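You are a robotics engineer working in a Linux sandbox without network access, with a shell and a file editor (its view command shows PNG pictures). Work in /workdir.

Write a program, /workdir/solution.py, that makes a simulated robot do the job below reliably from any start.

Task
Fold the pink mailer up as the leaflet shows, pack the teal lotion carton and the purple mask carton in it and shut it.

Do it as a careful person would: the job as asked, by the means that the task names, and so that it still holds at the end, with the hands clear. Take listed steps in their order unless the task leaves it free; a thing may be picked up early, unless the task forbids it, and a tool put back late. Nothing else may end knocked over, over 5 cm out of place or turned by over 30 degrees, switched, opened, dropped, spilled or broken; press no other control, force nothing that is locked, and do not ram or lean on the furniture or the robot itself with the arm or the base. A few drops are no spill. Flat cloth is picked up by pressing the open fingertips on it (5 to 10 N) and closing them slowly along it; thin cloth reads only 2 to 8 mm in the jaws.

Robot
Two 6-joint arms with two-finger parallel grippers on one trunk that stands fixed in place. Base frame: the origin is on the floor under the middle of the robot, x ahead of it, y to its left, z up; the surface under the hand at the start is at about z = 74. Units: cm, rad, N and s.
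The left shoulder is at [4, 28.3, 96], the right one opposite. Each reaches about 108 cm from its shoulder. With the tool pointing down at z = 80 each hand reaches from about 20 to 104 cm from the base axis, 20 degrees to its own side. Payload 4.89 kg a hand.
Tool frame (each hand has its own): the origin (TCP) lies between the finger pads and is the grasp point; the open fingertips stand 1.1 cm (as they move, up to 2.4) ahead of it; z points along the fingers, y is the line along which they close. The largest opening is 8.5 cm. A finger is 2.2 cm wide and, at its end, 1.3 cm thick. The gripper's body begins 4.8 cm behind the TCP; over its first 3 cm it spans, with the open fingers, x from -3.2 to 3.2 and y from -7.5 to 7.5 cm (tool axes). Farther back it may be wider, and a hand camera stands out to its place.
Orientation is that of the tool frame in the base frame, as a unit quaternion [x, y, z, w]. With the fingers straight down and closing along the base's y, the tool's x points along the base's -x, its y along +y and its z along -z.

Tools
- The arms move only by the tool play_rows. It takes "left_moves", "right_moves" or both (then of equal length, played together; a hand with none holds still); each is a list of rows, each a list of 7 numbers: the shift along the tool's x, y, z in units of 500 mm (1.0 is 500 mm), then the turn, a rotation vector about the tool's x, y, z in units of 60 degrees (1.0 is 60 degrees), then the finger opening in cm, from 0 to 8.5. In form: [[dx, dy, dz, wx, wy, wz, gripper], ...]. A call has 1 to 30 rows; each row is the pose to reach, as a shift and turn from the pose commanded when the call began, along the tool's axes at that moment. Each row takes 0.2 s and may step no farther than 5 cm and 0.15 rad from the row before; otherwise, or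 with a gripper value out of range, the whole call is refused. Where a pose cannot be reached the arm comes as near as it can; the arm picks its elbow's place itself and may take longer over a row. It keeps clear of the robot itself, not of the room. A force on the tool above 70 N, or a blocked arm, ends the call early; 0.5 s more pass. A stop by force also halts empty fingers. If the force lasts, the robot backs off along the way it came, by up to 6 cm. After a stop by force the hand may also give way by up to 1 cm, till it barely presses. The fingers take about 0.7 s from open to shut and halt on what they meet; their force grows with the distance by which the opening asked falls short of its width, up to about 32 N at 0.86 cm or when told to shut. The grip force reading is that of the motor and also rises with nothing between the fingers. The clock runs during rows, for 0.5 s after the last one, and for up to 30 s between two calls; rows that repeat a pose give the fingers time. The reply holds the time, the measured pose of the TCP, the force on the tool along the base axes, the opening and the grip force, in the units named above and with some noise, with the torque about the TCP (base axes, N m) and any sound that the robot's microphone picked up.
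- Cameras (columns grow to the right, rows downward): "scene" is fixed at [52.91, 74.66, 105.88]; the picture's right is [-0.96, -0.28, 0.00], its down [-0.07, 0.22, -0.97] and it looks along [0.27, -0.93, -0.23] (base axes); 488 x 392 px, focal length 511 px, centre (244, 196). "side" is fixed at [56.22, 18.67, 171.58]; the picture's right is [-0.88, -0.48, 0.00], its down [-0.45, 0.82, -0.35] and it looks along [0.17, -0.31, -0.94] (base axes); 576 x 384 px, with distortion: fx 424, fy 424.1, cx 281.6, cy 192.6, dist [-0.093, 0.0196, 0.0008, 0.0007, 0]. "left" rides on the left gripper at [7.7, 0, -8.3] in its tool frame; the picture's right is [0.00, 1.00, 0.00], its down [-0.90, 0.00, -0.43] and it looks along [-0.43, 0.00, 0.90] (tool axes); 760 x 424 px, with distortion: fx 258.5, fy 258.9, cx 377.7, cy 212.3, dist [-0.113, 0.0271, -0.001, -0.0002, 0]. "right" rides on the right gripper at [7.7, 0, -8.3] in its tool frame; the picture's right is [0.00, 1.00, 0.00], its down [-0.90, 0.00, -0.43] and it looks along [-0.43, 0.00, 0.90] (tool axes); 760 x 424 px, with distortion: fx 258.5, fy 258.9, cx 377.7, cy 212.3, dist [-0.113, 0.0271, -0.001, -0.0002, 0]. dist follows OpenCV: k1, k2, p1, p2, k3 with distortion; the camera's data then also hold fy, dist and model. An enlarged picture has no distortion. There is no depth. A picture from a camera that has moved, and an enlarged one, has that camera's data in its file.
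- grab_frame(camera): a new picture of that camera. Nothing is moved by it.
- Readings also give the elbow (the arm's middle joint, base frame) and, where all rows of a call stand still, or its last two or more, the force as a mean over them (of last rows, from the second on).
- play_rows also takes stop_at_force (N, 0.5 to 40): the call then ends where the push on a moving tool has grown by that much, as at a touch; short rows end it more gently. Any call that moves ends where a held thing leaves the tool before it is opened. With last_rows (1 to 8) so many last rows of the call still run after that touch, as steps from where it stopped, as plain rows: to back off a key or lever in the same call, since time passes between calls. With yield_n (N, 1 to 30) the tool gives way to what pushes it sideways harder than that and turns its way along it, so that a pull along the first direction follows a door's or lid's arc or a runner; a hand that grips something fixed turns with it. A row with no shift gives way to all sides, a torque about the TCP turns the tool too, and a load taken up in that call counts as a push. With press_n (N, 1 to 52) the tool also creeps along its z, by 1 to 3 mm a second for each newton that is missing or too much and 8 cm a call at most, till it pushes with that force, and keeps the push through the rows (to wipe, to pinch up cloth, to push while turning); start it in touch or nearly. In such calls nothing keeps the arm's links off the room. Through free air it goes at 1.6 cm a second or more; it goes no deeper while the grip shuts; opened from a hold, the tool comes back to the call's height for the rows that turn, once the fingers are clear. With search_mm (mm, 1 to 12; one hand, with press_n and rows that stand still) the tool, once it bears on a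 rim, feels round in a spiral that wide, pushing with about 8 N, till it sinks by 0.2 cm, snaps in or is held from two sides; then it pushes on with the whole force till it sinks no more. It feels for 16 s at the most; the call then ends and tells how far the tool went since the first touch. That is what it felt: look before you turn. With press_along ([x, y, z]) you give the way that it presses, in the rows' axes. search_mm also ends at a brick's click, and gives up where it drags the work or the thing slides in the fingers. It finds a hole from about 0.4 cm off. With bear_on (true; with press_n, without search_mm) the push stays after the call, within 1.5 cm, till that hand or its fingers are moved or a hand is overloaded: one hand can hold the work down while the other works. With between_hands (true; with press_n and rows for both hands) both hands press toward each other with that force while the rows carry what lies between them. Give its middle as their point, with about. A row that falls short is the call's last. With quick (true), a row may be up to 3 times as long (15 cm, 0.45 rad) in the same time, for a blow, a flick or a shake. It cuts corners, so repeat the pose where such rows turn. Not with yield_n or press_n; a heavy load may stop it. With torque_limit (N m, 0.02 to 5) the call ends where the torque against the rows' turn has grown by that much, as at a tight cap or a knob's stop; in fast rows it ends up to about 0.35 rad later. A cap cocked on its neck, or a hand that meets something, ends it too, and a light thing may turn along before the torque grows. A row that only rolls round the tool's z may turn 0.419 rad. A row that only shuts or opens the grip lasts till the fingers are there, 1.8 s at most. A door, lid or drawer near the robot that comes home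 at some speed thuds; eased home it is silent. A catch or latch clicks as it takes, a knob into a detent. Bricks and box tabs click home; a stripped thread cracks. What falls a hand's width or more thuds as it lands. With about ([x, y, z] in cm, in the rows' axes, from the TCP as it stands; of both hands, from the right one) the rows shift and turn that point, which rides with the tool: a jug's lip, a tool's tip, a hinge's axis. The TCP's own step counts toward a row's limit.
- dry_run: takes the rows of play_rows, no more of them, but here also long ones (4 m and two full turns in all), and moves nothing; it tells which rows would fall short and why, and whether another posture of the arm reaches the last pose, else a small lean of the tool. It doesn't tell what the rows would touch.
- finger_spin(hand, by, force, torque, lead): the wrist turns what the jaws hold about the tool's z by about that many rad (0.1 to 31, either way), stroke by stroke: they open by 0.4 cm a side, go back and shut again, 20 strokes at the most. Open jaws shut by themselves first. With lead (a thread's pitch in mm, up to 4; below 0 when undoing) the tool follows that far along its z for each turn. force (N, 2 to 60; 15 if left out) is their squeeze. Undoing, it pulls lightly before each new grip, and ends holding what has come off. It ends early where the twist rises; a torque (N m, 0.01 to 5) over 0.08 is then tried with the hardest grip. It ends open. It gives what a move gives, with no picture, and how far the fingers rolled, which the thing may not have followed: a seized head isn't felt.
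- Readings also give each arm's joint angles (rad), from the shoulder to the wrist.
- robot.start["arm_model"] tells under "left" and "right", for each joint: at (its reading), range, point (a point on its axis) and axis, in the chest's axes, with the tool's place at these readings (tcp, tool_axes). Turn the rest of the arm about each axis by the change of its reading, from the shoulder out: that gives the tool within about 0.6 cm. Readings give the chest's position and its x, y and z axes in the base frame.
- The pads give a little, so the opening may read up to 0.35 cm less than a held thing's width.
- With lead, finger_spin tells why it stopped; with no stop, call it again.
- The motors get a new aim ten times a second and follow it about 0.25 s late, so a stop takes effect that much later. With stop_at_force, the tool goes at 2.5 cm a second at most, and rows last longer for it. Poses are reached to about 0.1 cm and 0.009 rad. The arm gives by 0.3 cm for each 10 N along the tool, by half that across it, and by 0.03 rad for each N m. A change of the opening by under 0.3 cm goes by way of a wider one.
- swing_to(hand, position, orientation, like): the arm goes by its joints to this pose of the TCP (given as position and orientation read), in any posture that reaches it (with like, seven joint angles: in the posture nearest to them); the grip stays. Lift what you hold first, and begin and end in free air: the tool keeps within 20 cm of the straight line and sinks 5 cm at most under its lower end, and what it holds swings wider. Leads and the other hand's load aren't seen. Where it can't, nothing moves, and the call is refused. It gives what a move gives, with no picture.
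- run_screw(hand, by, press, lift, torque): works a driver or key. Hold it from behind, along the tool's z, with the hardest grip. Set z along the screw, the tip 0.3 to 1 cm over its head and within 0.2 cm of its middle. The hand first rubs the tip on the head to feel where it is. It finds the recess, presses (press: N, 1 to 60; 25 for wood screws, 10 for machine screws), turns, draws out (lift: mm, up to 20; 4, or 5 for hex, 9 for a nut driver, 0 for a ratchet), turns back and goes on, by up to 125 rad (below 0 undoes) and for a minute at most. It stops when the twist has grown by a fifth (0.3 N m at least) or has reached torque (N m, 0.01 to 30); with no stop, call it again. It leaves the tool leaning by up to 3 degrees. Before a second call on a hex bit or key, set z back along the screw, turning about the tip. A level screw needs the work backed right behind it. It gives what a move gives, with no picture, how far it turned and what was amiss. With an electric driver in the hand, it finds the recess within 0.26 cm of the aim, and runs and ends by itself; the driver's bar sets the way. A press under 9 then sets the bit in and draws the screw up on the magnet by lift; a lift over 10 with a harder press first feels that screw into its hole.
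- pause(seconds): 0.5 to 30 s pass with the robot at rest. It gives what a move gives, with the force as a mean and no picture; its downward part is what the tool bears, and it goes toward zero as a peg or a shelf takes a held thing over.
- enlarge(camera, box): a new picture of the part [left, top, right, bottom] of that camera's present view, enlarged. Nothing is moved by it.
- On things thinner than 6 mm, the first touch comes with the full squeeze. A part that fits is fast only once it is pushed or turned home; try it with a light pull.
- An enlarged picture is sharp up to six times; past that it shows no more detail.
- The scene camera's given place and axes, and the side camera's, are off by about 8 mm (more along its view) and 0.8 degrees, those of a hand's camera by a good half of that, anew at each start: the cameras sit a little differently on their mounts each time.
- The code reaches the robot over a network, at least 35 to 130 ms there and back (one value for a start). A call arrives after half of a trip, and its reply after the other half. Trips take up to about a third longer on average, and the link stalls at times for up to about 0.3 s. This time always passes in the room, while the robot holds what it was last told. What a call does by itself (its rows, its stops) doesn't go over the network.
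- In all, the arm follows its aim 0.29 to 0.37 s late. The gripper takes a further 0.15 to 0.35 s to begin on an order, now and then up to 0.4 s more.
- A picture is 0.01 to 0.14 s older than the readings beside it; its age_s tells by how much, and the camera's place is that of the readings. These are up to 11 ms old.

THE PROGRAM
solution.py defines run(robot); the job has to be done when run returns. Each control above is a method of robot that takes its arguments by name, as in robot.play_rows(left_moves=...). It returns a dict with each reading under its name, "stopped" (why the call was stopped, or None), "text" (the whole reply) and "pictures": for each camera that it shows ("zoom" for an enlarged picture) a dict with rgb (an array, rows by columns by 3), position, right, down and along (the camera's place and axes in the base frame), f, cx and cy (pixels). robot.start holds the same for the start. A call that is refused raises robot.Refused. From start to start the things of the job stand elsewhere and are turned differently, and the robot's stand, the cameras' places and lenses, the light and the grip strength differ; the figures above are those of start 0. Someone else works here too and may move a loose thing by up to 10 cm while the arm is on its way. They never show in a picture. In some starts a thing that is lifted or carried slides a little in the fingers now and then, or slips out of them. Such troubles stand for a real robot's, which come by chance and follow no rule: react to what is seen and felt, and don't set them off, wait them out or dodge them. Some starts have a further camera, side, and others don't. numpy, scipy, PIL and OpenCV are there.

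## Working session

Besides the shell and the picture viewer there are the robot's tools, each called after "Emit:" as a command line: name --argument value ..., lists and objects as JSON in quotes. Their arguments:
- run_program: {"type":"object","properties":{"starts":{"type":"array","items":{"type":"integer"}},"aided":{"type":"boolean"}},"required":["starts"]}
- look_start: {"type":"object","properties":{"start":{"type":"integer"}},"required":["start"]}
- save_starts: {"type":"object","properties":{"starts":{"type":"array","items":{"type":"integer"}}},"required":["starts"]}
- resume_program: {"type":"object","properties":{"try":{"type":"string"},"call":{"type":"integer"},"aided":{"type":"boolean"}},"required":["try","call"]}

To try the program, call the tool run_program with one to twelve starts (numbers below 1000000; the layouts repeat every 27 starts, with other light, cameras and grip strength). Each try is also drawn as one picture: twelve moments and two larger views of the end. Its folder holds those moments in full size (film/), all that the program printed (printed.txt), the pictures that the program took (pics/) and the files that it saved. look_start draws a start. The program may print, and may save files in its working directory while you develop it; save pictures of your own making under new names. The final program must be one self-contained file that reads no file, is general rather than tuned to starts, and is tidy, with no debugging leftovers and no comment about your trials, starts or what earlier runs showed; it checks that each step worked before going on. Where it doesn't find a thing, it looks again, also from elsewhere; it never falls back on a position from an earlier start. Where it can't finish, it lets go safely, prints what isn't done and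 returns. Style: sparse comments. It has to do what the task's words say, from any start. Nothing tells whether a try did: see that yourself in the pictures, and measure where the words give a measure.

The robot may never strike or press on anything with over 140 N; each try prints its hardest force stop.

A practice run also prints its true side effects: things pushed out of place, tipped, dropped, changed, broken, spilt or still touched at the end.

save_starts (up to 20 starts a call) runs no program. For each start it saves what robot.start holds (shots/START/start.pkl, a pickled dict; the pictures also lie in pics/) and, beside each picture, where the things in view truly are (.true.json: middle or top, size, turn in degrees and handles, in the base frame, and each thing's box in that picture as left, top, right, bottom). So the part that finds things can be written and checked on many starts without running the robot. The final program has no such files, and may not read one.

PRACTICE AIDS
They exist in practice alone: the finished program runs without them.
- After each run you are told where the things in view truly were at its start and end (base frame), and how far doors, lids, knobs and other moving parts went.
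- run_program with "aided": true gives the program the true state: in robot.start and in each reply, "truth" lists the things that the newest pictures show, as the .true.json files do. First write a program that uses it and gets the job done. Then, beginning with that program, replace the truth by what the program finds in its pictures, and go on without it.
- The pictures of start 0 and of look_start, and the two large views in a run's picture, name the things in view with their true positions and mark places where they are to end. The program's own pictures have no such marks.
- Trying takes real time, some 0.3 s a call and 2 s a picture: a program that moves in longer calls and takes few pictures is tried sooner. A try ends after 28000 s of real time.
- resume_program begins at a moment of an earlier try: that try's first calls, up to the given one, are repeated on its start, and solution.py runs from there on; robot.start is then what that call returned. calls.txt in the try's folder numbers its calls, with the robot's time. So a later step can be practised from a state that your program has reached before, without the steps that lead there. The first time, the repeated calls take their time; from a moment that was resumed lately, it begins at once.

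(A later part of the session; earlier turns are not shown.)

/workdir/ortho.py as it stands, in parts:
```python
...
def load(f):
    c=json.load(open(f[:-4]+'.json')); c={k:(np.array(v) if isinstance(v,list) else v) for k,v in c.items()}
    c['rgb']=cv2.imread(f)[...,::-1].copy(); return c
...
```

View /workdir/m.png

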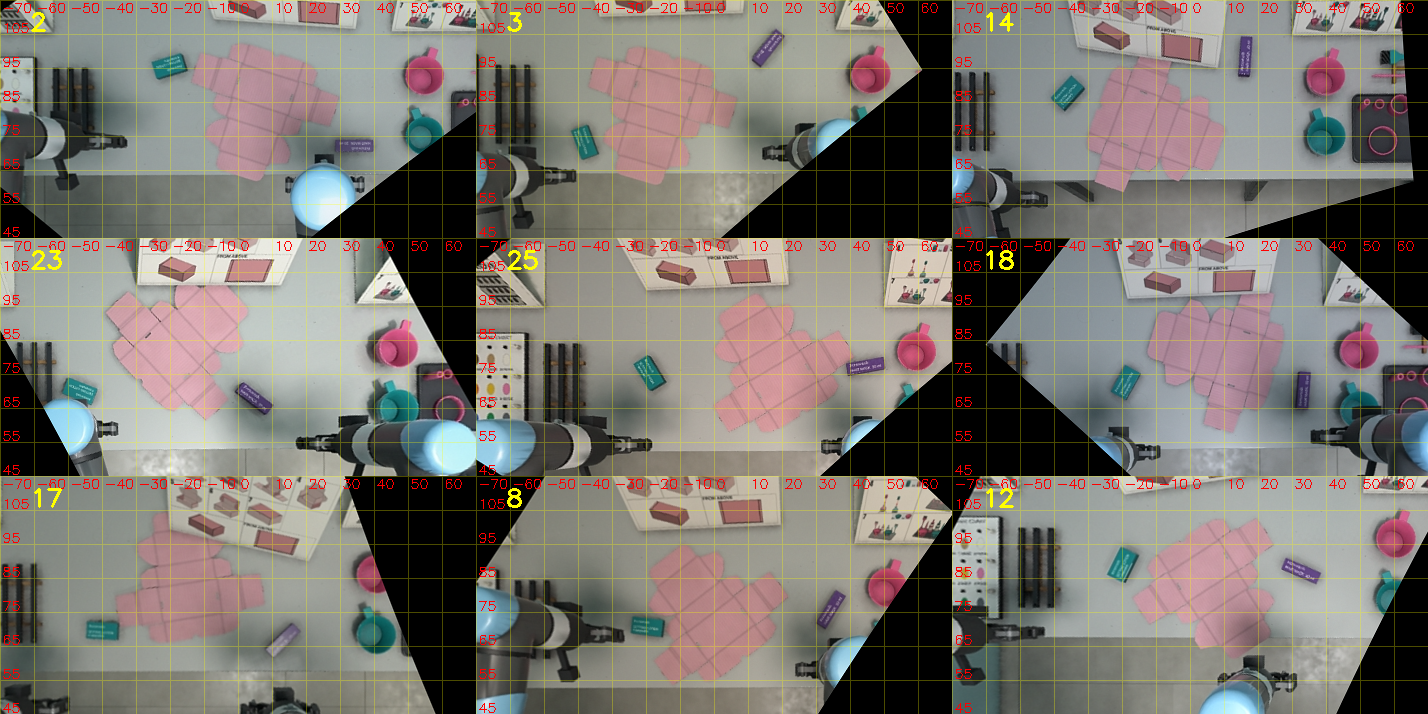

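```bash
cd /workdir; ls; wc -l dev/*.py
```

```text
__pycache__
chk.py
ck2.py
dev
geo.py
last.sh
m.png
m1.png
m1_1.png
m1_2.png
m2.png
mk.sh
mont.py
o27.py
ortho.py
pics
reach.py
runs
shots
solution.py
start0
summ.py
t1.py
t2.py
t3.py
tb.py
    6 dev/aid.py
  202 dev/core.py
   21 dev/dbg.py
   27 dev/e1.py
   14 dev/e2.py
   39 dev/e3.py
   17 dev/e4.py
   37 dev/e5.py
   28 dev/e6.py
   41 dev/e7.py
   33 dev/e8.py
   23 dev/kin.py
   76 dev/lib0.py
   12 dev/main.py
   18 dev/p1.py
  311 dev/steps.py
  905 total
```

```bash
cd /workdir; cat dev/core.py
```

```text
import re

import cv2
import numpy as np
from scipy.spatial.transform import Rotation as Rot

HANDS = ('left', 'right')
HAND = {-1: 'left', 1: 'right'}
UP = np.array([0., 0., 1.])
DOWN = np.diag([-1., 1., -1.])
SHUT, OPEN = 0., 8.5
CARD = .24


class Trouble(Exception):
    pass


def vec(*v):
    return np.array(v, float)


def unit(v):
    return np.asarray(v, float) / np.linalg.norm(v)


def sin(deg):
    return np.sin(np.radians(deg))


def cos(deg):
    return np.cos(np.radians(deg))


def wrap(deg):
    return (deg + 180) % 360 - 180


def rotv(v):
    return cv2.Rodrigues(np.asarray(v, float))[0]


def rz(deg):
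    return rotv([0, 0, np.radians(deg)])


def turn_between(a, b):
    return Rot.from_matrix(a.T @ b).as_rotvec()


def split(R):
    """Tool orientation as a lean vector and a roll from straight down."""
    axis = np.cross(UP, -R[:, 2])
    size = np.linalg.norm(axis)
    lean = axis / size * np.arctan2(size, -R[2, 2]) if size > 1e-9 else np.zeros(3)
    Z = rotv(-lean) @ R @ DOWN
    return np.r_[lean[:2], np.arctan2(Z[1, 0], Z[0, 0])]


def join(a):
    return rotv([a[0], a[1], 0]) @ rotv([0, 0, a[2]]) @ DOWN


def tip_length(grip):
    return np.sqrt(5.7 ** 2 - max(grip / 2 - .68, 0) ** 2) - 3.31


def tip(point, R, grip=SHUT):
    """Pose that puts the middle of the fingertips at the point."""
    return point - R[:, 2] * tip_length(grip), R, grip


def against(point, normal, R, grip=SHUT):
    """Pose in which the fingertips just touch the face with this outward normal."""
    x, y, z = np.abs(normal @ R)
    return tip(point + normal * (1.1 * x + grip / 2 * y + max(.75 * y, 1.3 * y - .6 * z)), R, grip)


def shifted(pose, by):
    return pose[0] + by, pose[1], pose[2]


def backed(pose, by):
    return shifted(pose, -by * pose[1][:, 2])


def swung(pose, pivot, axis, deg):
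    R = rotv(axis * np.radians(deg))
    return pivot + R @ (pose[0] - pivot), R @ pose[1], pose[2]


class Place:
    """Frame on the table: x to the right (mirrored for side -1), y ahead, z up."""

    def __init__(self, origin, yaw=-90., side=1):
        self.origin, self.yaw, self.side = np.asarray(origin, float), yaw, side
        self.axes = rz(yaw) @ np.diag([side, 1., 1.])

    def on(self, side):
        return Place(self.origin, self.yaw, side)

    def at(self, *p):
        return self.origin + self.axes @ vec(*p)

    def dir(self, *v):
        return self.axes @ vec(*v)

    def local(self, p):
        return (np.asarray(p) - self.origin) @ self.axes

    def tool(self, toward=0., lean=0., roll=0.):
        """Tool leaning toward an azimuth; at roll 0 its camera is on the near side, at 90 toward +x."""
        axis = np.cross(UP, self.dir(cos(toward), sin(toward), 0))
        return rotv(axis * np.radians(lean)) @ rz(self.yaw + 90 + self.side * roll) @ DOWN


class Arms:
    def __init__(self, robot):
        self.robot, self.last = robot, robot.start
        self.aim = {}
        for h in HANDS:
            grip = self.opening(h)
            self.aim[h] = (*self.pose(h), min(grip, OPEN) if grip > .45 else SHUT)

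    def pose(self, h):
        return vec(*self.last[h + '_position']), Rot.from_quat(self.last[h + '_orientation']).as_matrix()

    def opening(self, h):
        return self.last[h + '_opening']

    def force(self, h):
        return vec(*self.last.get(h + '_mean force', self.last[h + '_ft_force']))

    def rows(self, ways, step, turn):
        now = {h: self.aim[h] for h in ways}
        rows = {h: [] for h in ways}
        for k in range(max(map(len, ways.values()))):
            goal = {h: w[min(k, len(w) - 1)] for h, w in ways.items()}
            ends = {h: (split(now[h][1]), split(goal[h][1])) for h in ways}
            n = max(max(np.linalg.norm(goal[h][0] - now[h][0]) / step, np.linalg.norm(b - a) * 1.15 / turn)
                    for h, (a, b) in ends.items())
            n = max(1, int(np.ceil(n - 1e-6)))
            for h, (a, b) in ends.items():
                (p, _, g), (q, _, e) = now[h], goal[h]
                rows[h] += [(p + (q - p) * t, join(a + (b - a) * t), g + (e - g) * t) for t in np.arange(1, n + 1) / n]
            now = goal
        return rows

    def move(self, ways, step=3.5, turn=.14, settle=0, carrying=False, **options):
        """Play waypoints (position, orientation, opening) per hand; returns why it stopped, if it did."""
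        rows = {h: r + r[-1:] * settle for h, r in self.rows(ways, step, turn).items()}
        while any(rows.values()):
            moves = {}
            for h, r in rows.items():
                p0, R0, _ = self.aim[h]
                moves[h + '_moves'] = [[*map(float, (p - p0) @ R0 / 50), *map(float, turn_between(R0, R) / np.radians(60)),
                                        float(np.clip(g, SHUT, OPEN))] for p, R, g in r[:30]]
            self.last = reply = self.robot.play_rows(**moves, **options)
            stopped, played = reply['stopped'], min(30, len(r))
            if stopped:
                row = re.search(r'row (\d+)', stopped)
                played = min(played, int(row.group(1))) if row else played
            elif any('out of reach' in key for key in reply):
                stopped = 'out of reach'
            for h, r in rows.items():
                goal = r[played - 1]
                self.aim[h] = (*self.pose(h), goal[2]) if stopped or 'press_n' in options else goal
            if stopped and (carrying or 'left the tool' not in stopped):
                return stopped
            if stopped:
                rows = self.rows({h: r[played - 1:] for h, r in rows.items()}, step * 1.01, turn * 1.01)
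            else:
                rows = {h: r[played:] for h, r in rows.items()}

    def run(self, ways, **options):
        stopped = self.move(ways, **options)
        if stopped:
            raise Trouble(f'a move was stopped: {stopped}')

    def go(self, h, *way, **options):
        self.run({h: way}, **options)

    def both(self, left, right, **options):
        self.run({'left': left, 'right': right}, **options)

    def touch(self, h, *way, newtons=3, step=.35):
        return bool(self.move({h: way}, step=step, stop_at_force=newtons))

    def grip(self, h, opening):
        self.go(h, (*self.aim[h][:2], opening), settle=1)
        return self.opening(h)

    def shift(self, h, by, **options):
        return self.go(h, shifted(self.aim[h], by), **options)

    def wait(self, seconds):
        self.last = self.robot.pause(seconds=seconds)

    def bear(self, h, newtons):
        """Press straight down and keep pressing."""
        along = [float(v) for v in -UP @ self.aim[h][1]]
        self.go(h, self.aim[h], settle=6, press_n=newtons, press_along=along, bear_on=True)
```

```bash
cd /workdir; cat dev/steps.py; cat dev/dbg.py dev/aid.py dev/main.py; cat mk.sh
```

```text
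PRESS_POINTS = [(18.5, 0), (-18.5, 0), (12, 0), (-12, 0), (0, -8.5), (6, -8.5), (-6, -8.5), (0, 23.5),
                (5, 18.5), (-5, 18.5), (0, 13), (6, 8), (-6, 8), (6, 0), (-6, 0)]
MIDDLE = (0, 4.5, 0)
SLACK = 3


def within_reach(side, p):
    return np.hypot(p[0] - 4, p[1] + 28.3 * side) < 91


class Job:
    def __init__(self, robot):
        self.arms = Arms(robot)
        self.top = 74.

    def plan_stroke(self, blank, goal):
        """Largest part of the way that two fingertips pressed on the blank can slide it."""
        start, end, turn = blank.at(*MIDDLE), goal.at(*MIDDLE), wrap(goal.yaw - blank.yaw)
        if start[0] > end[0] + 5 and abs(turn) > 35:
            turn = 0.
        best = None
        for part in np.linspace(1, .1, 10):
            if abs(turn * part) > 62:
                continue
            way = []
            for t in np.linspace(0, part, 9):
                yaw = blank.yaw + turn * t
                way.append(Place(start + (end - start) * t - rz(yaw) @ MIDDLE, yaw))
            tracks = [np.array([w.at(x, y, CARD) for w in way]) for x, y in PRESS_POINTS]
            tracks = [t for t in tracks if t[:, 0].min() > self.edge + 2.5 and t[:, 0].max() < self.edge + 34]
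            for a in [t for t in tracks if all(within_reach(-1, p) for p in t)]:
                for b in [t for t in tracks if all(within_reach(1, p) for p in t)]:
                    span = np.linalg.norm(a[0] - b[0])
                    score = part * min(span, 34) ** 1.5 + .01 * span
                    if (a - b)[:, 1].min() > 15 and (best is None or score > best[0]):
                        best = score, a, b, turn * part
        if best is None:
            raise Trouble('the blank is out of reach')
        return best[1:]

    def slide(self, blank, goal):
        left, right, turn = self.plan_stroke(blank, goal)
        ways = []
        for side, track in ((-1, left), (1, right)):
            frame = Place(goal.origin, -90, side)
            rolls = np.linspace(-turn / 2, turn / 2, len(track)) * side
            ways.append([against(p, UP, frame.tool(-45, 24, r)) for p, r in zip(track, rolls)])
        arms = self.arms
        arms.both(*([shifted(w[0], 9 * UP), shifted(w[0], .7 * UP)] for w in ways), settle=2)
        arms.both(*([arms.aim[h]] for h in HANDS), settle=6, press_n=7)
        note(arms,'pressed','lr')
        slips = [arms.aim[h][0] - w[0][0] for h, w in zip(HANDS, ways)]
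        arms.both(*([shifted(p, d) for p in w[1:]] for w, d in zip(ways, slips)), step=1, press_n=7)
        note(arms,f'slid {turn:.0f} {slips}','lr')
        arms.both(*([shifted(arms.aim[h], .8 * UP), shifted(arms.aim[h], 1.8 * UP), shifted(arms.aim[h], 10 * UP)] for h in HANDS))

    def bring_to_edge(self):
        goal = Place([max(self.edge + 12.5, 69), self.centre, self.top], 90)
        for _ in range(9):
            blank = self.find_blank()
            off = blank.origin - goal.origin
            if abs(wrap(blank.yaw - goal.yaw)) < 7 and abs(off[0]) < 1.5 and abs(off[1]) < 3:
                return blank
            self.slide(blank, goal)
        raise Trouble('the blank does not slide into place')

    def fold_wall(self, place, length):
        """Lift the near wall where it overhangs the table and crease it well past upright."""
        arms = self.arms
        frame = place.on(-1 if place.origin[1] > 0 else 1)
        pusher, holder = HAND[frame.side], HAND[-frame.side]
        hold = against(frame.at(-13.4, 2.3, CARD), UP, frame.tool(180, 56, 90))
        x, low, overlap = (-4.5, 56, 2.4) if length > 10 else (-6.3, 35, 1.8)

        def push(angle, radius):
            normal = frame.dir(0, -sin(angle), -cos(angle))
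            point = frame.at(x, -5.15 - radius * cos(angle), .12 + radius * sin(angle)) + normal * .12
            return against(point, normal, frame.tool(-90, np.interp(angle, [35, 80, 95, 150], [35, low, low, 35])))

        far = length - overlap + .9
        under = shifted(push(0, far), -(1.45 * overlap + 1.2) * UP)
        before = shifted(under, frame.dir(0, -3.5, 0))
        arms.run({holder: [shifted(hold, 10 * UP), shifted(hold, 1 * UP)], pusher: [shifted(before, 14 * UP), before]}, settle=1)
        arms.bear(holder, 22)
        note(arms,'hold','lr')
        arms.go(pusher, under, step=2)
        arms.go(pusher, *[push(a, far) for a in (0, 15, 30, 45, 60, 75, 85)], *[push(a, 4.4) for a in range(90, 140, 8)], step=1.4)
        note(arms,'138','lr')
        arms.go(pusher, push(165, 4.4), step=.4)
        arms.wait(10)
        note(arms,'over','lr')
        arms.go(pusher, *[push(a, 4.4) for a in np.linspace(165, 70, 6)], backed(push(70, 4.4), 6), step=1.2)
        arms.go(holder, shifted(arms.aim[holder], .8 * UP), shifted(arms.aim[holder], 2 * UP), backed(arms.aim[holder], 12))
        note(arms,'free','lr')

    def turn_round(self, blank, flap):
        """Carry the blank by its upright tuck flap until the front wall overhangs the table."""
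        arms = self.arms
        hand = 'left' if self.centre > 0 else 'right'
        goal = Place([self.edge + 7.6, self.centre, self.top], -90)
        turn = (goal.yaw - blank.yaw) % 360 if hand == 'left' else -((blank.yaw - goal.yaw) % 360)
        R = rz(wrap(blank.yaw - 90) - np.sign(turn) * 90) @ DOWN
        arms.go(hand, shifted(arms.aim[hand], 12 * UP), tip(flap + 6 * UP, R, OPEN), tip(flap - 3.2 * UP, R, OPEN), settle=1)
        if not .02 < arms.grip(hand, SHUT) < .6: print('grip?', arms.opening(hand))
        note(arms,'pinched','lr')
        held = blank.local(arms.aim[hand][0])
        way = [(Place(goal.origin, blank.yaw + turn * t).at(*held) + 1.2 * UP, rz(turn * t) @ R, SHUT) for t in np.linspace(0, 1, 13)]
        arms.go(hand, shifted(arms.aim[hand], 1.2 * UP), *way, shifted(way[-1], -1.2 * UP), step=1.6, turn=.1, settle=1)
        note(arms,'turned','lr')
        for _ in range(3):
            off = goal.origin - self.find_blank().origin
            if abs(off[0]) < .6:
                break
            arms.go(hand, shifted(arms.aim[hand], .6 * UP), shifted(arms.aim[hand], off + .6 * UP), shifted(arms.aim[hand], off), step=.6, settle=1)
            note(arms,'moved','lr')
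        arms.grip(hand, OPEN)
        arms.shift(hand, 7 * UP)
        self.stand_by()

    def stand_by(self, *hands):
        ways = {}
        for side in (-1, 1):
            frame = Place([self.edge + 7.6, self.centre, self.top], -90, side)
            if HAND[side] in (hands or HANDS):
                ways[HAND[side]] = [tip(frame.at(25, -8, 22), frame.tool(-20, 25, 0))]
        self.arms.run(ways)

    def hold_front(self, box, side, slack=SLACK):
        """The hand opposite the working side pinches the front wall and presses the box down."""
        arms, frame, hand = self.arms, box.on(side), HAND[-side]
        pinch = swung(tip(frame.at(-2.7, -5.15, 2.8), frame.tool(180, 30, -90), 4.5), box.at(0, -5.15, .12), box.dir(1, 0, 0), slack)
        arms.go(hand, shifted(backed(pinch, 9), frame.dir(0, -1, 0)), shifted(backed(pinch, 5), frame.dir(0, -.5, 0)), pinch, step=2.5, settle=2)
        print('pinch',arms.grip(hand, SHUT))
        arms.bear(hand, 14)
        note(arms,'held','lr')

    def let_go(self, hand, opening=4.5):
        arms = self.arms
        arms.grip(hand, opening)
        arms.go(hand, backed(arms.aim[hand], 9), step=2.5)

    def fold_ears(self, box, side):
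        arms, frame, hand = self.arms, box.on(side), HAND[side]

        def push(end, angle, radius=3.2):
            normal = frame.dir(sin(angle), end * cos(angle), 0)
            point = frame.at(8.49 + radius * cos(angle), end * (5.3 - radius * sin(angle)), 2.7) + normal * .12
            if end < 0:
                return against(point, normal, frame.tool(-20, 12))
            toward, lean, roll = (np.interp(angle, [-40, 20, 60, 100, 140], v) for v in
                                  ([0, 0, -30, -60, -70], [42, 40, 28, 20, 20], [90, 90, 60, 25, 0]))
            return against(point, normal, frame.tool(toward, lean, roll))

        start = shifted(push(1, -30), frame.dir(0, 2, 0))
        outside = shifted(start, frame.dir(6, 0, 2))
        arms.go(hand, shifted(outside, frame.dir(3, -6, 6)), outside, start, step=2.5)
        arms.go(hand, *[push(1, a) for a in np.linspace(-30, 152, 13)], step=.8)
        arms.wait(5)
        note(arms,'back ear over','lr')
        arms.go(hand, *[push(1, a) for a in (140, 120, 100, 80)], shifted(push(1, 75), frame.dir(2, 0, 0)), step=1.2)
        note(arms,'back ear free','lr')
        start = shifted(push(-1, -30), frame.dir(0, -2, 0))
        arms.go(hand, shifted(arms.aim[hand], frame.dir(0, -2, 7)), shifted(start, 7 * UP), start, step=2.5)
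        arms.go(hand, *[push(-1, a) for a in np.linspace(-30, 152, 13)], step=.8)
        arms.wait(5)
        note(arms,'front ear over','lr')
        out = shifted(push(-1, 75), frame.dir(1.5, 0, 0))
        arms.go(hand, *[push(-1, a) for a in (140, 120, 100, 80)], out, shifted(out, frame.dir(2, 0, 7)), step=1.5)
        note(arms,'front ear free','lr')

    def right_back_wall(self, box, side):
        """Push the lid from behind until the back wall stands upright."""
        arms, frame, hand = self.arms, box.on(side), HAND[side]

        def push(angle):
            normal = frame.dir(0, sin(angle), -cos(angle))
            return against(frame.at(10.8, 5.15 + 11 * cos(angle), 11 * sin(angle)) + normal * .12, normal, frame.tool(0, 50, 90))

        outside = frame.dir(5, 0, 2)
        arms.go(hand, shifted(push(58), outside), push(58), *[push(a) for a in (70, 80, 90, 96)], step=2.5, settle=1)
        note(arms,'back wall pushed','lr')
        arms.go(hand, push(80), shifted(push(80), outside), step=2.5)
        note(arms,'back wall free','lr')

    def roll_side(self, box, side, other_rolled, skip=0):
        arms, frame, hand, holder = self.arms, box.on(side), HAND[side], HAND[-side]

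        def lead(x, z, lean, grip):
            """Pose with the tip of the finger nearer the box at (x, z)."""
            R = rotv(np.cross(UP, frame.dir(1, 0, 0)) * np.radians(lean)) @ frame.tool(-90, 10)
            return tip(frame.at(x, -.6, z) + frame.dir(cos(lean), 0, -sin(lean)) * (grip / 2 + .375), R, grip)

        def raising(angle):
            lean, grip = np.interp(angle, [20, 90], [45, 28]), np.interp(angle, [45, 90], [0, 5.5])
            return lead(8.82 + 10.2 * cos(angle) + .5 * sin(angle), .12 + 10.2 * sin(angle) - .3 * cos(angle), lean, grip)

        def tucking(angle):
            lean, first = np.interp(angle, [0, 90, 135, 170], [28, 22, 12, 0]), min(angle, 90)
            gap = .12 + .375 * abs(cos(angle + lean))
            x = 8.82 - .68 * sin(first) - 4.1 * sin(angle) + gap * cos(angle)
            z = 6.22 + .68 * cos(first) + 4.1 * cos(angle) + gap * sin(angle)
            return lead(x, z + np.interp(angle, [150, 180], [.2, 1.]), lean, 5.5 if angle < 70 else min(5.5, (9.05 - x) / cos(lean) - .375))

        level = (*arms.pose(holder), SHUT)
        pivot = frame.at(-8.9 if other_rolled else -21.5, 0, 0)

        def tilted(part):
            angle = part * 5.6 / np.linalg.norm(frame.at(21.6, 0, 0) - pivot)
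            R = rotv(np.cross(frame.dir(1, 0, 0), UP) * angle)
            return pivot + R @ (level[0] - pivot), R @ level[1], SHUT

        if not skip:
            under = lead(19.4, 2.5, 45, SHUT)
            outside = shifted(under, frame.dir(5.5, 0, 0))
            arms.go(hand, shifted(outside, 8 * UP), outside)
            arms.go(holder, tilted(.5), tilted(1), step=.6, settle=1)
            note(arms,'tilted','lr')
            arms.go(hand, under, step=1.5)
            arms.go(holder, tilted(.5), level, step=.6)
            arms.bear(holder, 16)
            note(arms,'down','lr')
            arms.go(hand, *[raising(a) for a in range(20, 91, 10)], step=1.2)
            note(arms,'up','lr')
        for part in ((15,30,45),(60,75,90),(105,120,135),(145,155),(165,172),(180,))[skip:]:
            arms.go(hand, *[tucking(a) for a in part], step=.5, settle=2)
            note(arms,f'tuck {part[-1]}','lr')
        arms.grip(hand, .4)
        note(arms,'squeezed','lr')
        arms.shift(hand, -1.5 * UP, step=.3, settle=2)
        note(arms,'pushed down','lr')
        snap(arms,frame.at(6,0,3),45)
        arms.grip(hand, 3)
        note(arms,'opened','lr')
        arms.shift(hand, 8 * UP, step=2)

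    def fold_wing(self, box, side):
        arms, frame, hand = self.arms, box.on(side), HAND[side]

        def push(angle, radius=4.3):
            normal = frame.dir(sin(angle), cos(angle), 0)
            point = frame.at(7.7 + radius * cos(angle), np.interp(angle, [100, 170], [4.8, 5.6]) - radius * sin(angle), 11.6) + normal * .12
            toward, lean, roll = (np.interp(angle, [0, 20, 60, 100, 150], v) for v in
                                  ([0, 0, -25, -60, -85], [50, 46, 34, 26, 28], [90, 90, 60, 25, 0]))
            return against(point, normal, frame.tool(toward, lean, roll))

        start = shifted(push(0), frame.dir(0, 2.6, 0))
        outside = shifted(start, frame.dir(5, 0, 2))
        arms.go(hand, shifted(outside, frame.dir(3, -4, 4)), outside, start, step=2.5)
        for part in np.linspace(0, 180, 18).reshape(6,3):
            arms.go(hand, *[push(a) for a in part], step=.8)
            note(arms,f'wing {part[-1]:.0f}','lr')
        arms.wait(4)
        note(arms,'wing held','lr')
        out = shifted(push(85), frame.dir(2, 0, 0))
        arms.go(hand, *[push(a) for a in (160, 140, 120, 100, 85)], out, shifted(out, frame.dir(4, -3, 5)), step=1.2)
        note(arms,'wing free','lr')

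    def hold_top(self, box, side):
        """Two fingertips press on a side wall's outer edge, clear of the lid."""
        arms, frame, hand = self.arms, box.on(side), HAND[side]
        pose = tip(frame.at(9.45, -1.2, 6.2), frame.tool(0, 18, 90), 5)
        arms.go(hand, shifted(pose, frame.dir(4, 0, 8)), shifted(pose, .8 * UP), step=2.5, settle=1)
        arms.bear(hand, 20)
        note(arms,'top held','lr')

    def fold_flap(self, box, side):
        arms, frame, hand = self.arms, box.on(side), HAND[side]
        pinch = tip(frame.at(1.5, 5.2, 18.4), frame.tool(0, 0, 90), 7)
        arms.go(hand, shifted(pinch, frame.dir(8, -4, 8)), shifted(pinch, 6 * UP), pinch, step=2.5, settle=1)
        print('flap pinch', arms.grip(hand, SHUT))
        way = [swung(arms.aim[hand], frame.at(0, 5.2, 16.2), box.dir(1, 0, 0), a) for a in np.linspace(0, 96, 13)]
        for part in (way[:5],way[5:9],way[9:]):
            arms.go(hand, *part, turn=.1)
            note(arms,'flap','lr')
        arms.wait(8)
        note(arms,'flap held','lr')
        arms.go(hand, *way[:6:-1], turn=.1)
        self.let_go(hand, 5)
        note(arms,'flap free','lr')

    def shut_lid(self, box, side):
        arms, frame, hand = self.arms, box.on(side), HAND[side]

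        def jaws(lid, flap=None, lean=0.):
            """One fingertip on the lid behind the flap's crease, the other on the flap or wide open."""
            crease = vec(5.3 - 9.96 * sin(lid), 6.22 + 9.96 * cos(lid))
            back, grip = crease + vec(2.4 * sin(lid) + .12 * cos(lid), .12 * sin(lid) - 2.4 * cos(lid)), OPEN
            if flap is not None:
                a = lid + flap
                span = back - crease - vec(.12 * cos(a) - 3.4 * sin(a), .12 * sin(a) + 3.4 * cos(a))
                lean, grip = np.degrees(np.arctan2(span[1], span[0])), np.linalg.norm(span)
            return tip(frame.at(0, *(back - grip / 2 * vec(cos(lean), sin(lean)))), frame.tool(-90, lean, 90), grip)

        start = jaws(-10, lean=-10)
        arms.go(hand, shifted(arms.aim[hand], 6 * UP), shifted(start, 9 * UP), start, step=2.5)
        arms.go(hand, *[jaws(a, lean=-12) for a in range(0, 51, 10)], step=.8)
        note(arms,'lid 50','lr'); snap(arms,box.origin+8*UP,110,'scene')
        for part in ((45,60,75),(90,100,110)):
            arms.go(hand, *[jaws(50, a) for a in part], step=.5, turn=.07, settle=1)
            note(arms,f'flap {part[-1]}','lr')
        snap(arms,box.origin+8*UP,110,'scene')
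        arms.go(hand, jaws(55, 110), jaws(60, 110), jaws(65, 108), step=.5, turn=.07, settle=1)
        note(arms,'entered','lr'); snap(arms,box.origin+8*UP,110,'scene')
        arms.go(hand, jaws(66, lean=20), *[jaws(a, lean=10) for a in (72, 80, 86, 91)], step=.5, turn=.07)
        note(arms,'shut','lr')
        arms.wait(10)
        note(arms,'shut held','lr')
        arms.go(hand, shifted(arms.aim[hand], 2 * UP), shifted(arms.aim[hand], 10 * UP), step=1)
        note(arms,'lid free','lr')
np.set_printoptions(precision=2, suppress=True, linewidth=170)
def _proj(c,P):
    d=np.asarray(P,float)-np.asarray(c['position']); z=d@c['along']
    return np.array([c['f']*(d@c['right'])/z+c['cx'],c['f']*(d@c['down'])/z+c['cy']])
_CAM={}
def snap(A,P,half=70,cam='side'):
    if cam not in _CAM: _CAM[cam]=A.robot.start.get('pictures',{}).get(cam) or A.robot.grab_frame(camera=cam)['pictures'][cam]
    c=_CAM[cam]; u=_proj(c,P); H,W=c['rgb'].shape[:2]
    b=[max(0,u[0]-half*W/H),max(0,u[1]-half),min(W,u[0]+half*W/H),min(H,u[1]+half)]
    r=A.robot.enlarge(camera=cam,box=[int(x) for x in b]); A.last={**A.last,'truth':r.get('truth',[])}
def truth(A):
    t=A.last.get('truth') or []
    if isinstance(t,dict): t=t.get('things',t)
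    return {x['name'].replace('pink mailer ',''):x for x in t}
_SH={'front wall':'F','back wall':'B','lid':'L','tuck flap':'T','right front ear':'rfe','left front ear':'lfe','right back ear':'rbe','left back ear':'lbe','right outer wall':'ro','left outer wall':'lo','right wall top':'rt','left wall top':'lt','right inner wall':'ri','left inner wall':'li','left lid wing':'lw','right lid wing':'rw'}
def note(A,tag,hands=''):
    T=truth(A); m=T.get('pink mailer')
    s=' '.join(f"{_SH.get(k,k)}={v['now']:.0f}" for k,v in T.items() if 'now' in v and abs(v['now'])>.9)
    f=' '.join(f"{h[0]}F{np.round(A.force(h),1)}g{A.opening(h):.2f}" for h in HANDS if h[0] in hands)
    snd=[f'{k}:{v}' for k,v in A.last.items() if any(w in (k+str(v)[:200]).lower() for w in ('sound','click','thud','heard')) and k not in('text','truth')]
    print(f"t{A.last['time']:.0f} {tag}",(f"{m['centre']} {m['yaw']:.0f} t{m['tilt']:.0f}" if m else ''),s,f,*snd)

    def find_blank(self):
        T=truth(self.arms)
        if 'pink mailer' not in T: snap(self.arms,[70,0,74],120); T=truth(self.arms)
        m=T['pink mailer']
        return Place([*m['centre'][:2],self.top],m['yaw'])

def run(robot):
    j=Job(robot); j.edge=53; j.centre=-4; A=j.arms
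    j.let_go('left'); j.stand_by()
    for side in (1,-1):
        snap(A,[62,-4,82],110,'scene'); b=j.find_blank()
        j.hold_front(b,side,-1.5); j.fold_wing(b,side)
        j.let_go(HAND[-side]); j.stand_by()
    snap(A,b.origin+8*UP,110,'scene'); b=j.find_blank()
    j.hold_top(b,-1); j.fold_flap(b,1); j.shut_lid(b,1)
    A.go('left',shifted(A.aim['left'],UP),shifted(A.aim['left'],8*UP),step=1); j.stand_by(); A.wait(10)
    snap(A,b.origin+8*UP,110,'scene'); snap(A,b.origin,50); note(A,'end')
#!/bin/bash
cat "$@" > /workdir/solution.py; python3 -m py_compile /workdir/solution.py
```

```bash
cd /workdir; cat ortho.py o27.py mont.py dev/lib0.py last.sh; ls shots/5 shots/5/pics; python3 -c "
import json;print(json.dumps(json.load(open('shots/5/pics/000_scene.true.json')))[:3000]); print(open('shots/5/pics/000_left.json').read())"
```

```text
import json,numpy as np,cv2,sys
sys.path.insert(0,'dev'); from lib0 import *
def load(f):
    c=json.load(open(f[:-4]+'.json')); c={k:(np.array(v) if isinstance(v,list) else v) for k,v in c.items()}
    c['rgb']=cv2.imread(f)[...,::-1].copy(); return c
def plane(c,O,ex,ey,xr,yr,ppc,grid=1):
    xs=np.arange(xr[0],xr[1],1/ppc); ys=np.arange(yr[1],yr[0],-1/ppc)
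    X,Y=np.meshgrid(xs,ys); P=O+X[...,None]*ex+Y[...,None]*ey
    u=project(c,P).astype(np.float32); im=cv2.remap(c['rgb'],u[...,0],u[...,1],cv2.INTER_CUBIC)
    if grid:
        o=im.copy()
        for x in range(int(np.ceil(xr[0])),int(xr[1])+1,grid):
            px=int(round((x-xr[0])*ppc)); cv2.line(o,(px,0),(px,im.shape[0]),(255,255,0) if x%5==0 else (0,255,255),1)
            if x%5==0: cv2.putText(im,str(x),(px+2,12),0,.45,(255,0,0),1); cv2.putText(o,str(x),(px+2,12),0,.45,(255,0,0),1)
        for y in range(int(np.ceil(yr[0])),int(yr[1])+1,grid):
            py=int(round((yr[1]-y)*ppc)); cv2.line(o,(0,py),(im.shape[1],py),(255,255,0) if y%5==0 else (0,255,255),1)
            if y%5==0: cv2.putText(im,str(y),(2,py-2),0,.45,(255,0,0),1); cv2.putText(o,str(y),(2,py-2),0,.45,(255,0,0),1)
        im=cv2.addWeighted(im,.7,o,.3,0)
    return im
from ortho import *
import sys
ims=[]
for s in map(int,sys.argv[1:]):
    c=load(f'shots/{s}/pics/000_side.png') if 0 else None
    import glob
    f=sorted(glob.glob(f'shots/{s}/pics/*side.png'))[0]; c=load(f)
    im=plane(c,np.array([0,0,74.]),np.array([0,-1.,0]),np.array([1.,0,0]),(-70,70),(45,115),3.4,10)
    cv2.putText(im,str(s),(30,30),0,.8,(255,255,0),2); ims.append(im)
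rows=[np.hstack(ims[i:i+3]) for i in range(0,len(ims),3)]
cv2.imwrite('m.png',np.vstack(rows)[...,::-1])
import sys,glob
from PIL import Image, ImageDraw
def mont(files,out,cols=3,w=None):
    ims=[Image.open(f).convert('RGB') for f in files]
    if w: ims=[i.resize((w,int(i.height*w/i.width)),Image.LANCZOS) for i in ims]
    W=max(i.width for i in ims);H=max(i.height for i in ims)
    M=Image.new('RGB',(W*cols,H*((len(ims)+cols-1)//cols)))
    for k,(i,f) in enumerate(zip(ims,files)):
        ImageDraw.Draw(i).text((3,3),f.split('/')[-1][:-4],fill=(255,255,0))
        M.paste(i,(W*(k%cols),H*(k//cols)))
    M.save(out)
if __name__=='__main__':
    mont(sys.argv[3:],'/workdir/m.png',int(sys.argv[1]),int(sys.argv[2]) or None)
import numpy as np, cv2, pickle
from scipy.spatial.transform import Rotation as Rot
np.set_printoptions(precision=2, suppress=True, linewidth=160)
CAMS={}
HANDS=('left','right')
def unit(v):
    v=np.asarray(v,float); return v/np.linalg.norm(v)
def rotv(v): return Rot.from_rotvec(v).as_matrix()
def rz(deg): return rotv([0,0,np.radians(deg)])
def frame(z,y):
    z=unit(z); y=np.asarray(y,float); y=unit(y-z*(y@z)); return np.column_stack([np.cross(y,z),y,z])
DOWN=frame([0,0,-1],[0,1,0])
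class Bot:
    def __init__(s,robot):
        s.r=robot; s.last=robot.start; s.cmd={}; s.grip={}
        for h in HANDS:
            s.cmd[h]=s.pose(h); s.grip[h]=float(np.clip(s.last[h+'_opening'],0,8.5))
            if s.grip[h]<0.3: s.grip[h]=0.
    def pose(s,h):
        return np.array(s.last[h+'_position'],float),Rot.from_quat(s.last[h+'_orientation']).as_matrix()
    def force(s,h):
        return np.array(s.last.get(h+'_mean force',s.last[h+'_ft_force']),float)
    def expand(s,h,way,step,turn):
        p,R=s.cmd[h]; g=s.grip[h]; out=[]
        for w in way:
            p1=p if w[0] is None else np.asarray(w[0],float); R1=R if w[1] is None else w[1]
            g1=w[2] if len(w)>2 and w[2] is not None else g
            rv=Rot.from_matrix(R.T@R1).as_rotvec()
            n=max(1,int(np.ceil(max(np.linalg.norm(p1-p)/step,np.linalg.norm(rv)/turn)-1e-6)))
            for i in range(1,n+1): out.append((p+(p1-p)*i/n,R@rotv(rv*i/n),g+(g1-g)*i/n))
            p,R,g=p1,R1,g1
        return out
    def move(s,left=None,right=None,step=4.,turn=.14,say=None,**kw):
        ways={h:s.expand(h,w,step,turn) for h,w in (('left',left),('right',right)) if w}
        n=max(len(w) for w in ways.values())
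        for w in ways.values(): w+=[w[-1]]*(n-len(w))
        for i in range(0,n,30):
            a={}
            for h,w in ways.items():
                p0,R0=s.cmd[h]
                a[h+'_moves']=[[*map(float,R0.T@(p-p0)/50),*map(float,Rot.from_matrix(R0.T@R).as_rotvec()/np.radians(60)),float(np.clip(g,0,8.5))] for p,R,g in w[i:i+30]]
            s.last=r=s.r.play_rows(**a,**kw)
            for h,w in ways.items():
                p,R,g=w[i:i+30][-1]; s.grip[h]=g
                s.cmd[h]=s.pose(h) if r['stopped'] or 'press_n' in kw else (p,R)
            if r['stopped']: break
        extra={k[:30]:str(v)[:90] for k,v in r.items() if k not in('text','truth','pictures','time','stopped') and v is not None and not any(k.endswith(e) for e in('position','orientation','force','moment','opening','angles','elbow','axes','z of'))}
        extra={k:v for k,v in extra.items() if 'still' not in k and 'stopped in' not in k and 'stops so' not in k}
        if r['stopped'] and 'as much as was asked' not in r['stopped']: print('!!',r['stopped'])
        if say or extra: print('t%.1f'%r['time'],say or '','STOP' if r['stopped'] else '',*[f"| {h[0]} p{s.pose(h)[0]} e{s.pose(h)[0]-ways[h][-1][0]} a{np.degrees(Rot.from_matrix(s.pose(h)[1].T@ways[h][-1][1]).magnitude()):.1f} F{s.force(h)} g{r[h+'_opening']}" for h in ways],extra or '')
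        return r
    def truth(s,grab=None):
        r=s.r.grab_frame(camera=grab) if grab else s.last
        t=r['truth']
        if isinstance(t,dict): t=t.get('things',t)
        return {x['name'].replace('pink mailer ',''):x for x in t}
def project(c,P):
    d=np.asarray(P,float)-np.asarray(c['position']); z=d@c['along']
    x=d@c['right']/z; y=d@c['down']/z
    if 'dist' in c:
        k1,k2,p1,p2,k3=c['dist']; r2=x*x+y*y; k=1+r2*(k1+r2*(k2+r2*k3))
        x,y=x*k+2*p1*x*y+p2*(r2+2*x*x),y*k+p1*(r2+2*y*y)+2*p2*x*y
    return np.stack([c['f']*x+c['cx'],c.get('fy',c['f'])*y+c['cy']],-1)
def zoom_at(robot,cam,c,P,half):
    u=project(c,P); H,W=c['rgb'].shape[:2]
    b=[max(0,u[0]-half*W/H),max(0,u[1]-half),min(W,u[0]+half*W/H),min(H,u[1]+half)]
    return robot.enlarge(camera=cam,box=[int(x) for x in b])
def tiplen(g): return 2.39-(5.7-np.sqrt(5.7**2-max(g/2-.68,0)**2))
def zoomT(b,P,half=60,cam='side'):
    if cam not in CAMS: CAMS[cam]=b.r.start['pictures'].get(cam) or b.r.grab_frame(camera=cam)['pictures'][cam]
    r=zoom_at(b.r,cam,CAMS[cam],P,half); t=r['truth']
    return {x['name'].replace('pink mailer ',''):x for x in t}
def show(T,tag=''):
    m=T.get('pink mailer')
    print('   ',tag,(m['centre'],m['yaw'],m['tilt']) if m else '',{k:v['now'] for k,v in T.items() if 'now' in v and abs(v['now'])>.5})
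def tip(P,R,g=0): return (P-R[:,2]*tiplen(g),R,g)
#!/bin/bash
d=$(ls -dt /workdir/runs/* | head -1); echo $d; cat $d/printed.txt | sed "s/{'stopped in row[^}]*}/STOP/; s/{'left_still[^}]*}//; s/{'right_still[^}]*}//" | cut -c1-${1:-200}
shots/5:
pics
start.pkl

shots/5/pics:
000_left.json
000_left.png
000_left.true.json
000_right.json
000_right.png
000_right.true.json
000_scene.json
000_scene.png
000_scene.true.json
000_side.json
000_side.png
000_side.true.json
{"time_s": 0.0, "things": [{"name": "pink mailer", "centre": [76.1, -19.8, 74.1], "size": [17.6, 10.3, 0.3], "yaw": 76.0, "tilt": 0, "foot_top_z": [74.0, 74.3], "box": [198, 225, 291, 262]}, {"name": "teal lotion carton", "centre": [84.9, 19.5, 74.9], "size": [9.0, 5.0, 1.8], "yaw": -20.0, "tilt": 0, "foot_top_z": [74.0, 75.8], "box": [57, 314, 146, 367]}, {"name": "pink mailer inside", "top": [75.7, -19.7, 74.3], "size": [13.2, 7.6], "yaw": 76.0}, {"name": "purple mask carton", "centre": [84.9, -42.8, 74.9], "size": [11.0, 3.4, 1.9], "yaw": -107.0, "tilt": 0, "foot_top_z": [74.0, 75.9], "box": [210, 194, 248, 214]}, {"name": "pink mailer right lid wing", "centre": [62.6, -6.3, 74.1], "handles": [[62.2, -4.0, 74.1]], "moves": "turns", "axis": [0.97, -0.24, 0.0], "pivot": [62.3, -8.5, 74.1], "now": 0.0, "shut_open": [90.0, 0.0], "box": [292, 265, 349, 287]}, {"name": "pink mailer right back ear", "centre": [70.8, -7.5, 74.1], "handles": [[71.6, -5.9, 74.1]], "moves": "turns", "axis": [0.97, -0.24, 0.0], "pivot": [70.1, -9.6, 74.1], "now": 0.0, "shut_open": [90.0, 0.0], "box": [244, 261, 288, 277]}, {"name": "pink mailer right inner wall", "centre": [80.5, -1.8, 74.1], "handles": [[81.0, 0.4, 74.1]], "moves": "turns", "axis": [0.97, -0.24, 0.0], "pivot": [79.8, -4.7, 74.1], "now": -0.0, "shut_open": [90.0, 0.0], "box":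 [158, 265, 233, 291]}, {"name": "pink mailer right wall top", "centre": [79.7, -5.0, 74.1], "moves": "turns", "axis": [0.97, -0.24, 0.0], "pivot": [79.6, -5.3, 74.1], "now": -0.0, "shut_open": [90.0, 0.0], "box": [178, 264, 234, 277]}, {"name": "pink mailer left lid wing", "centre": [58.0, -25.6, 74.1], "handles": [[56.5, -27.5, 74.1]], "moves": "turns", "axis": [-0.97, 0.24, 0.0], "pivot": [58.7, -23.5, 74.1], "now": 0.0, "shut_open": [90.0, 0.0], "box": [324, 233, 372, 245]}, {"name": "pink mailer tuck flap", "centre": [52.9, -14.2, 74.1], "handles": [[51.0, -13.7, 74.1]], "moves": "turns", "axis": [0.24, 0.97, 0.0], "pivot": [55.5, -14.8, 74.1], "now": -0.0, "shut_open": [90.0, 0.0], "box": [354, 247, 405, 280]}, {"name": "pink mailer lid", "centre": [60.3, -16.0, 74.1], "moves": "turns", "axis": [0.24, 0.97, 0.0], "pivot": [65.2, -17.2, 74.1], "now": -0.0, "shut_open": [90.0, 0.0], "box": [292, 238, 376, 277]}, {"name": "pink mailer right outer wall", "centre": [78.9, -8.3, 74.1], "moves": "turns", "axis": [0.97, -0.24, 0.0], "pivot": [78.2, -11.2, 74.1], "now": -0.0, "shut_open": [90.0, 0.0], "box": [177, 252, 253, 276]}, {"name": "pink mailer left back ear", "centre": [65.7, -28.4, 74.1], "handles": [[65.7, -30.1, 74.1]], "moves": "turns", "axis": [-0.97, 0.24, 0.0], "pivot": [66.1, -26.1, 74.1], "now": 0.0, "shut_open": [90.0, 0.0], "box": [293, 226, 324, 236]}, {"name": "pink mailer back wall", "centre": [68.1, -17.9, 74.1], "moves": "turns", "axis": [0.24, 0.97, 0.0], "pivot": [71.1, -18.6, 74.1], "now": -0.0, "shut_open": [90.0, 0.0], "box": [254, 232, 323, 268]}, {"name": "pink mailer left inner wall", "centre": [71.7, -37
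{"position": [53.46, 7.13, 106.19], "right": [0.0004, 1.0, 0.0001], "down": [0.9027, -0.0003, 0.4302], "along": [0.4302, -0.0001, -0.9027], "f": 258.5, "cx": 377.7, "cy": 212.3, "fy": 258.9, "dist": [-0.113, 0.0271, -0.001, -0.0002, 0], "model": "radial", "age_s": 0.078}
```

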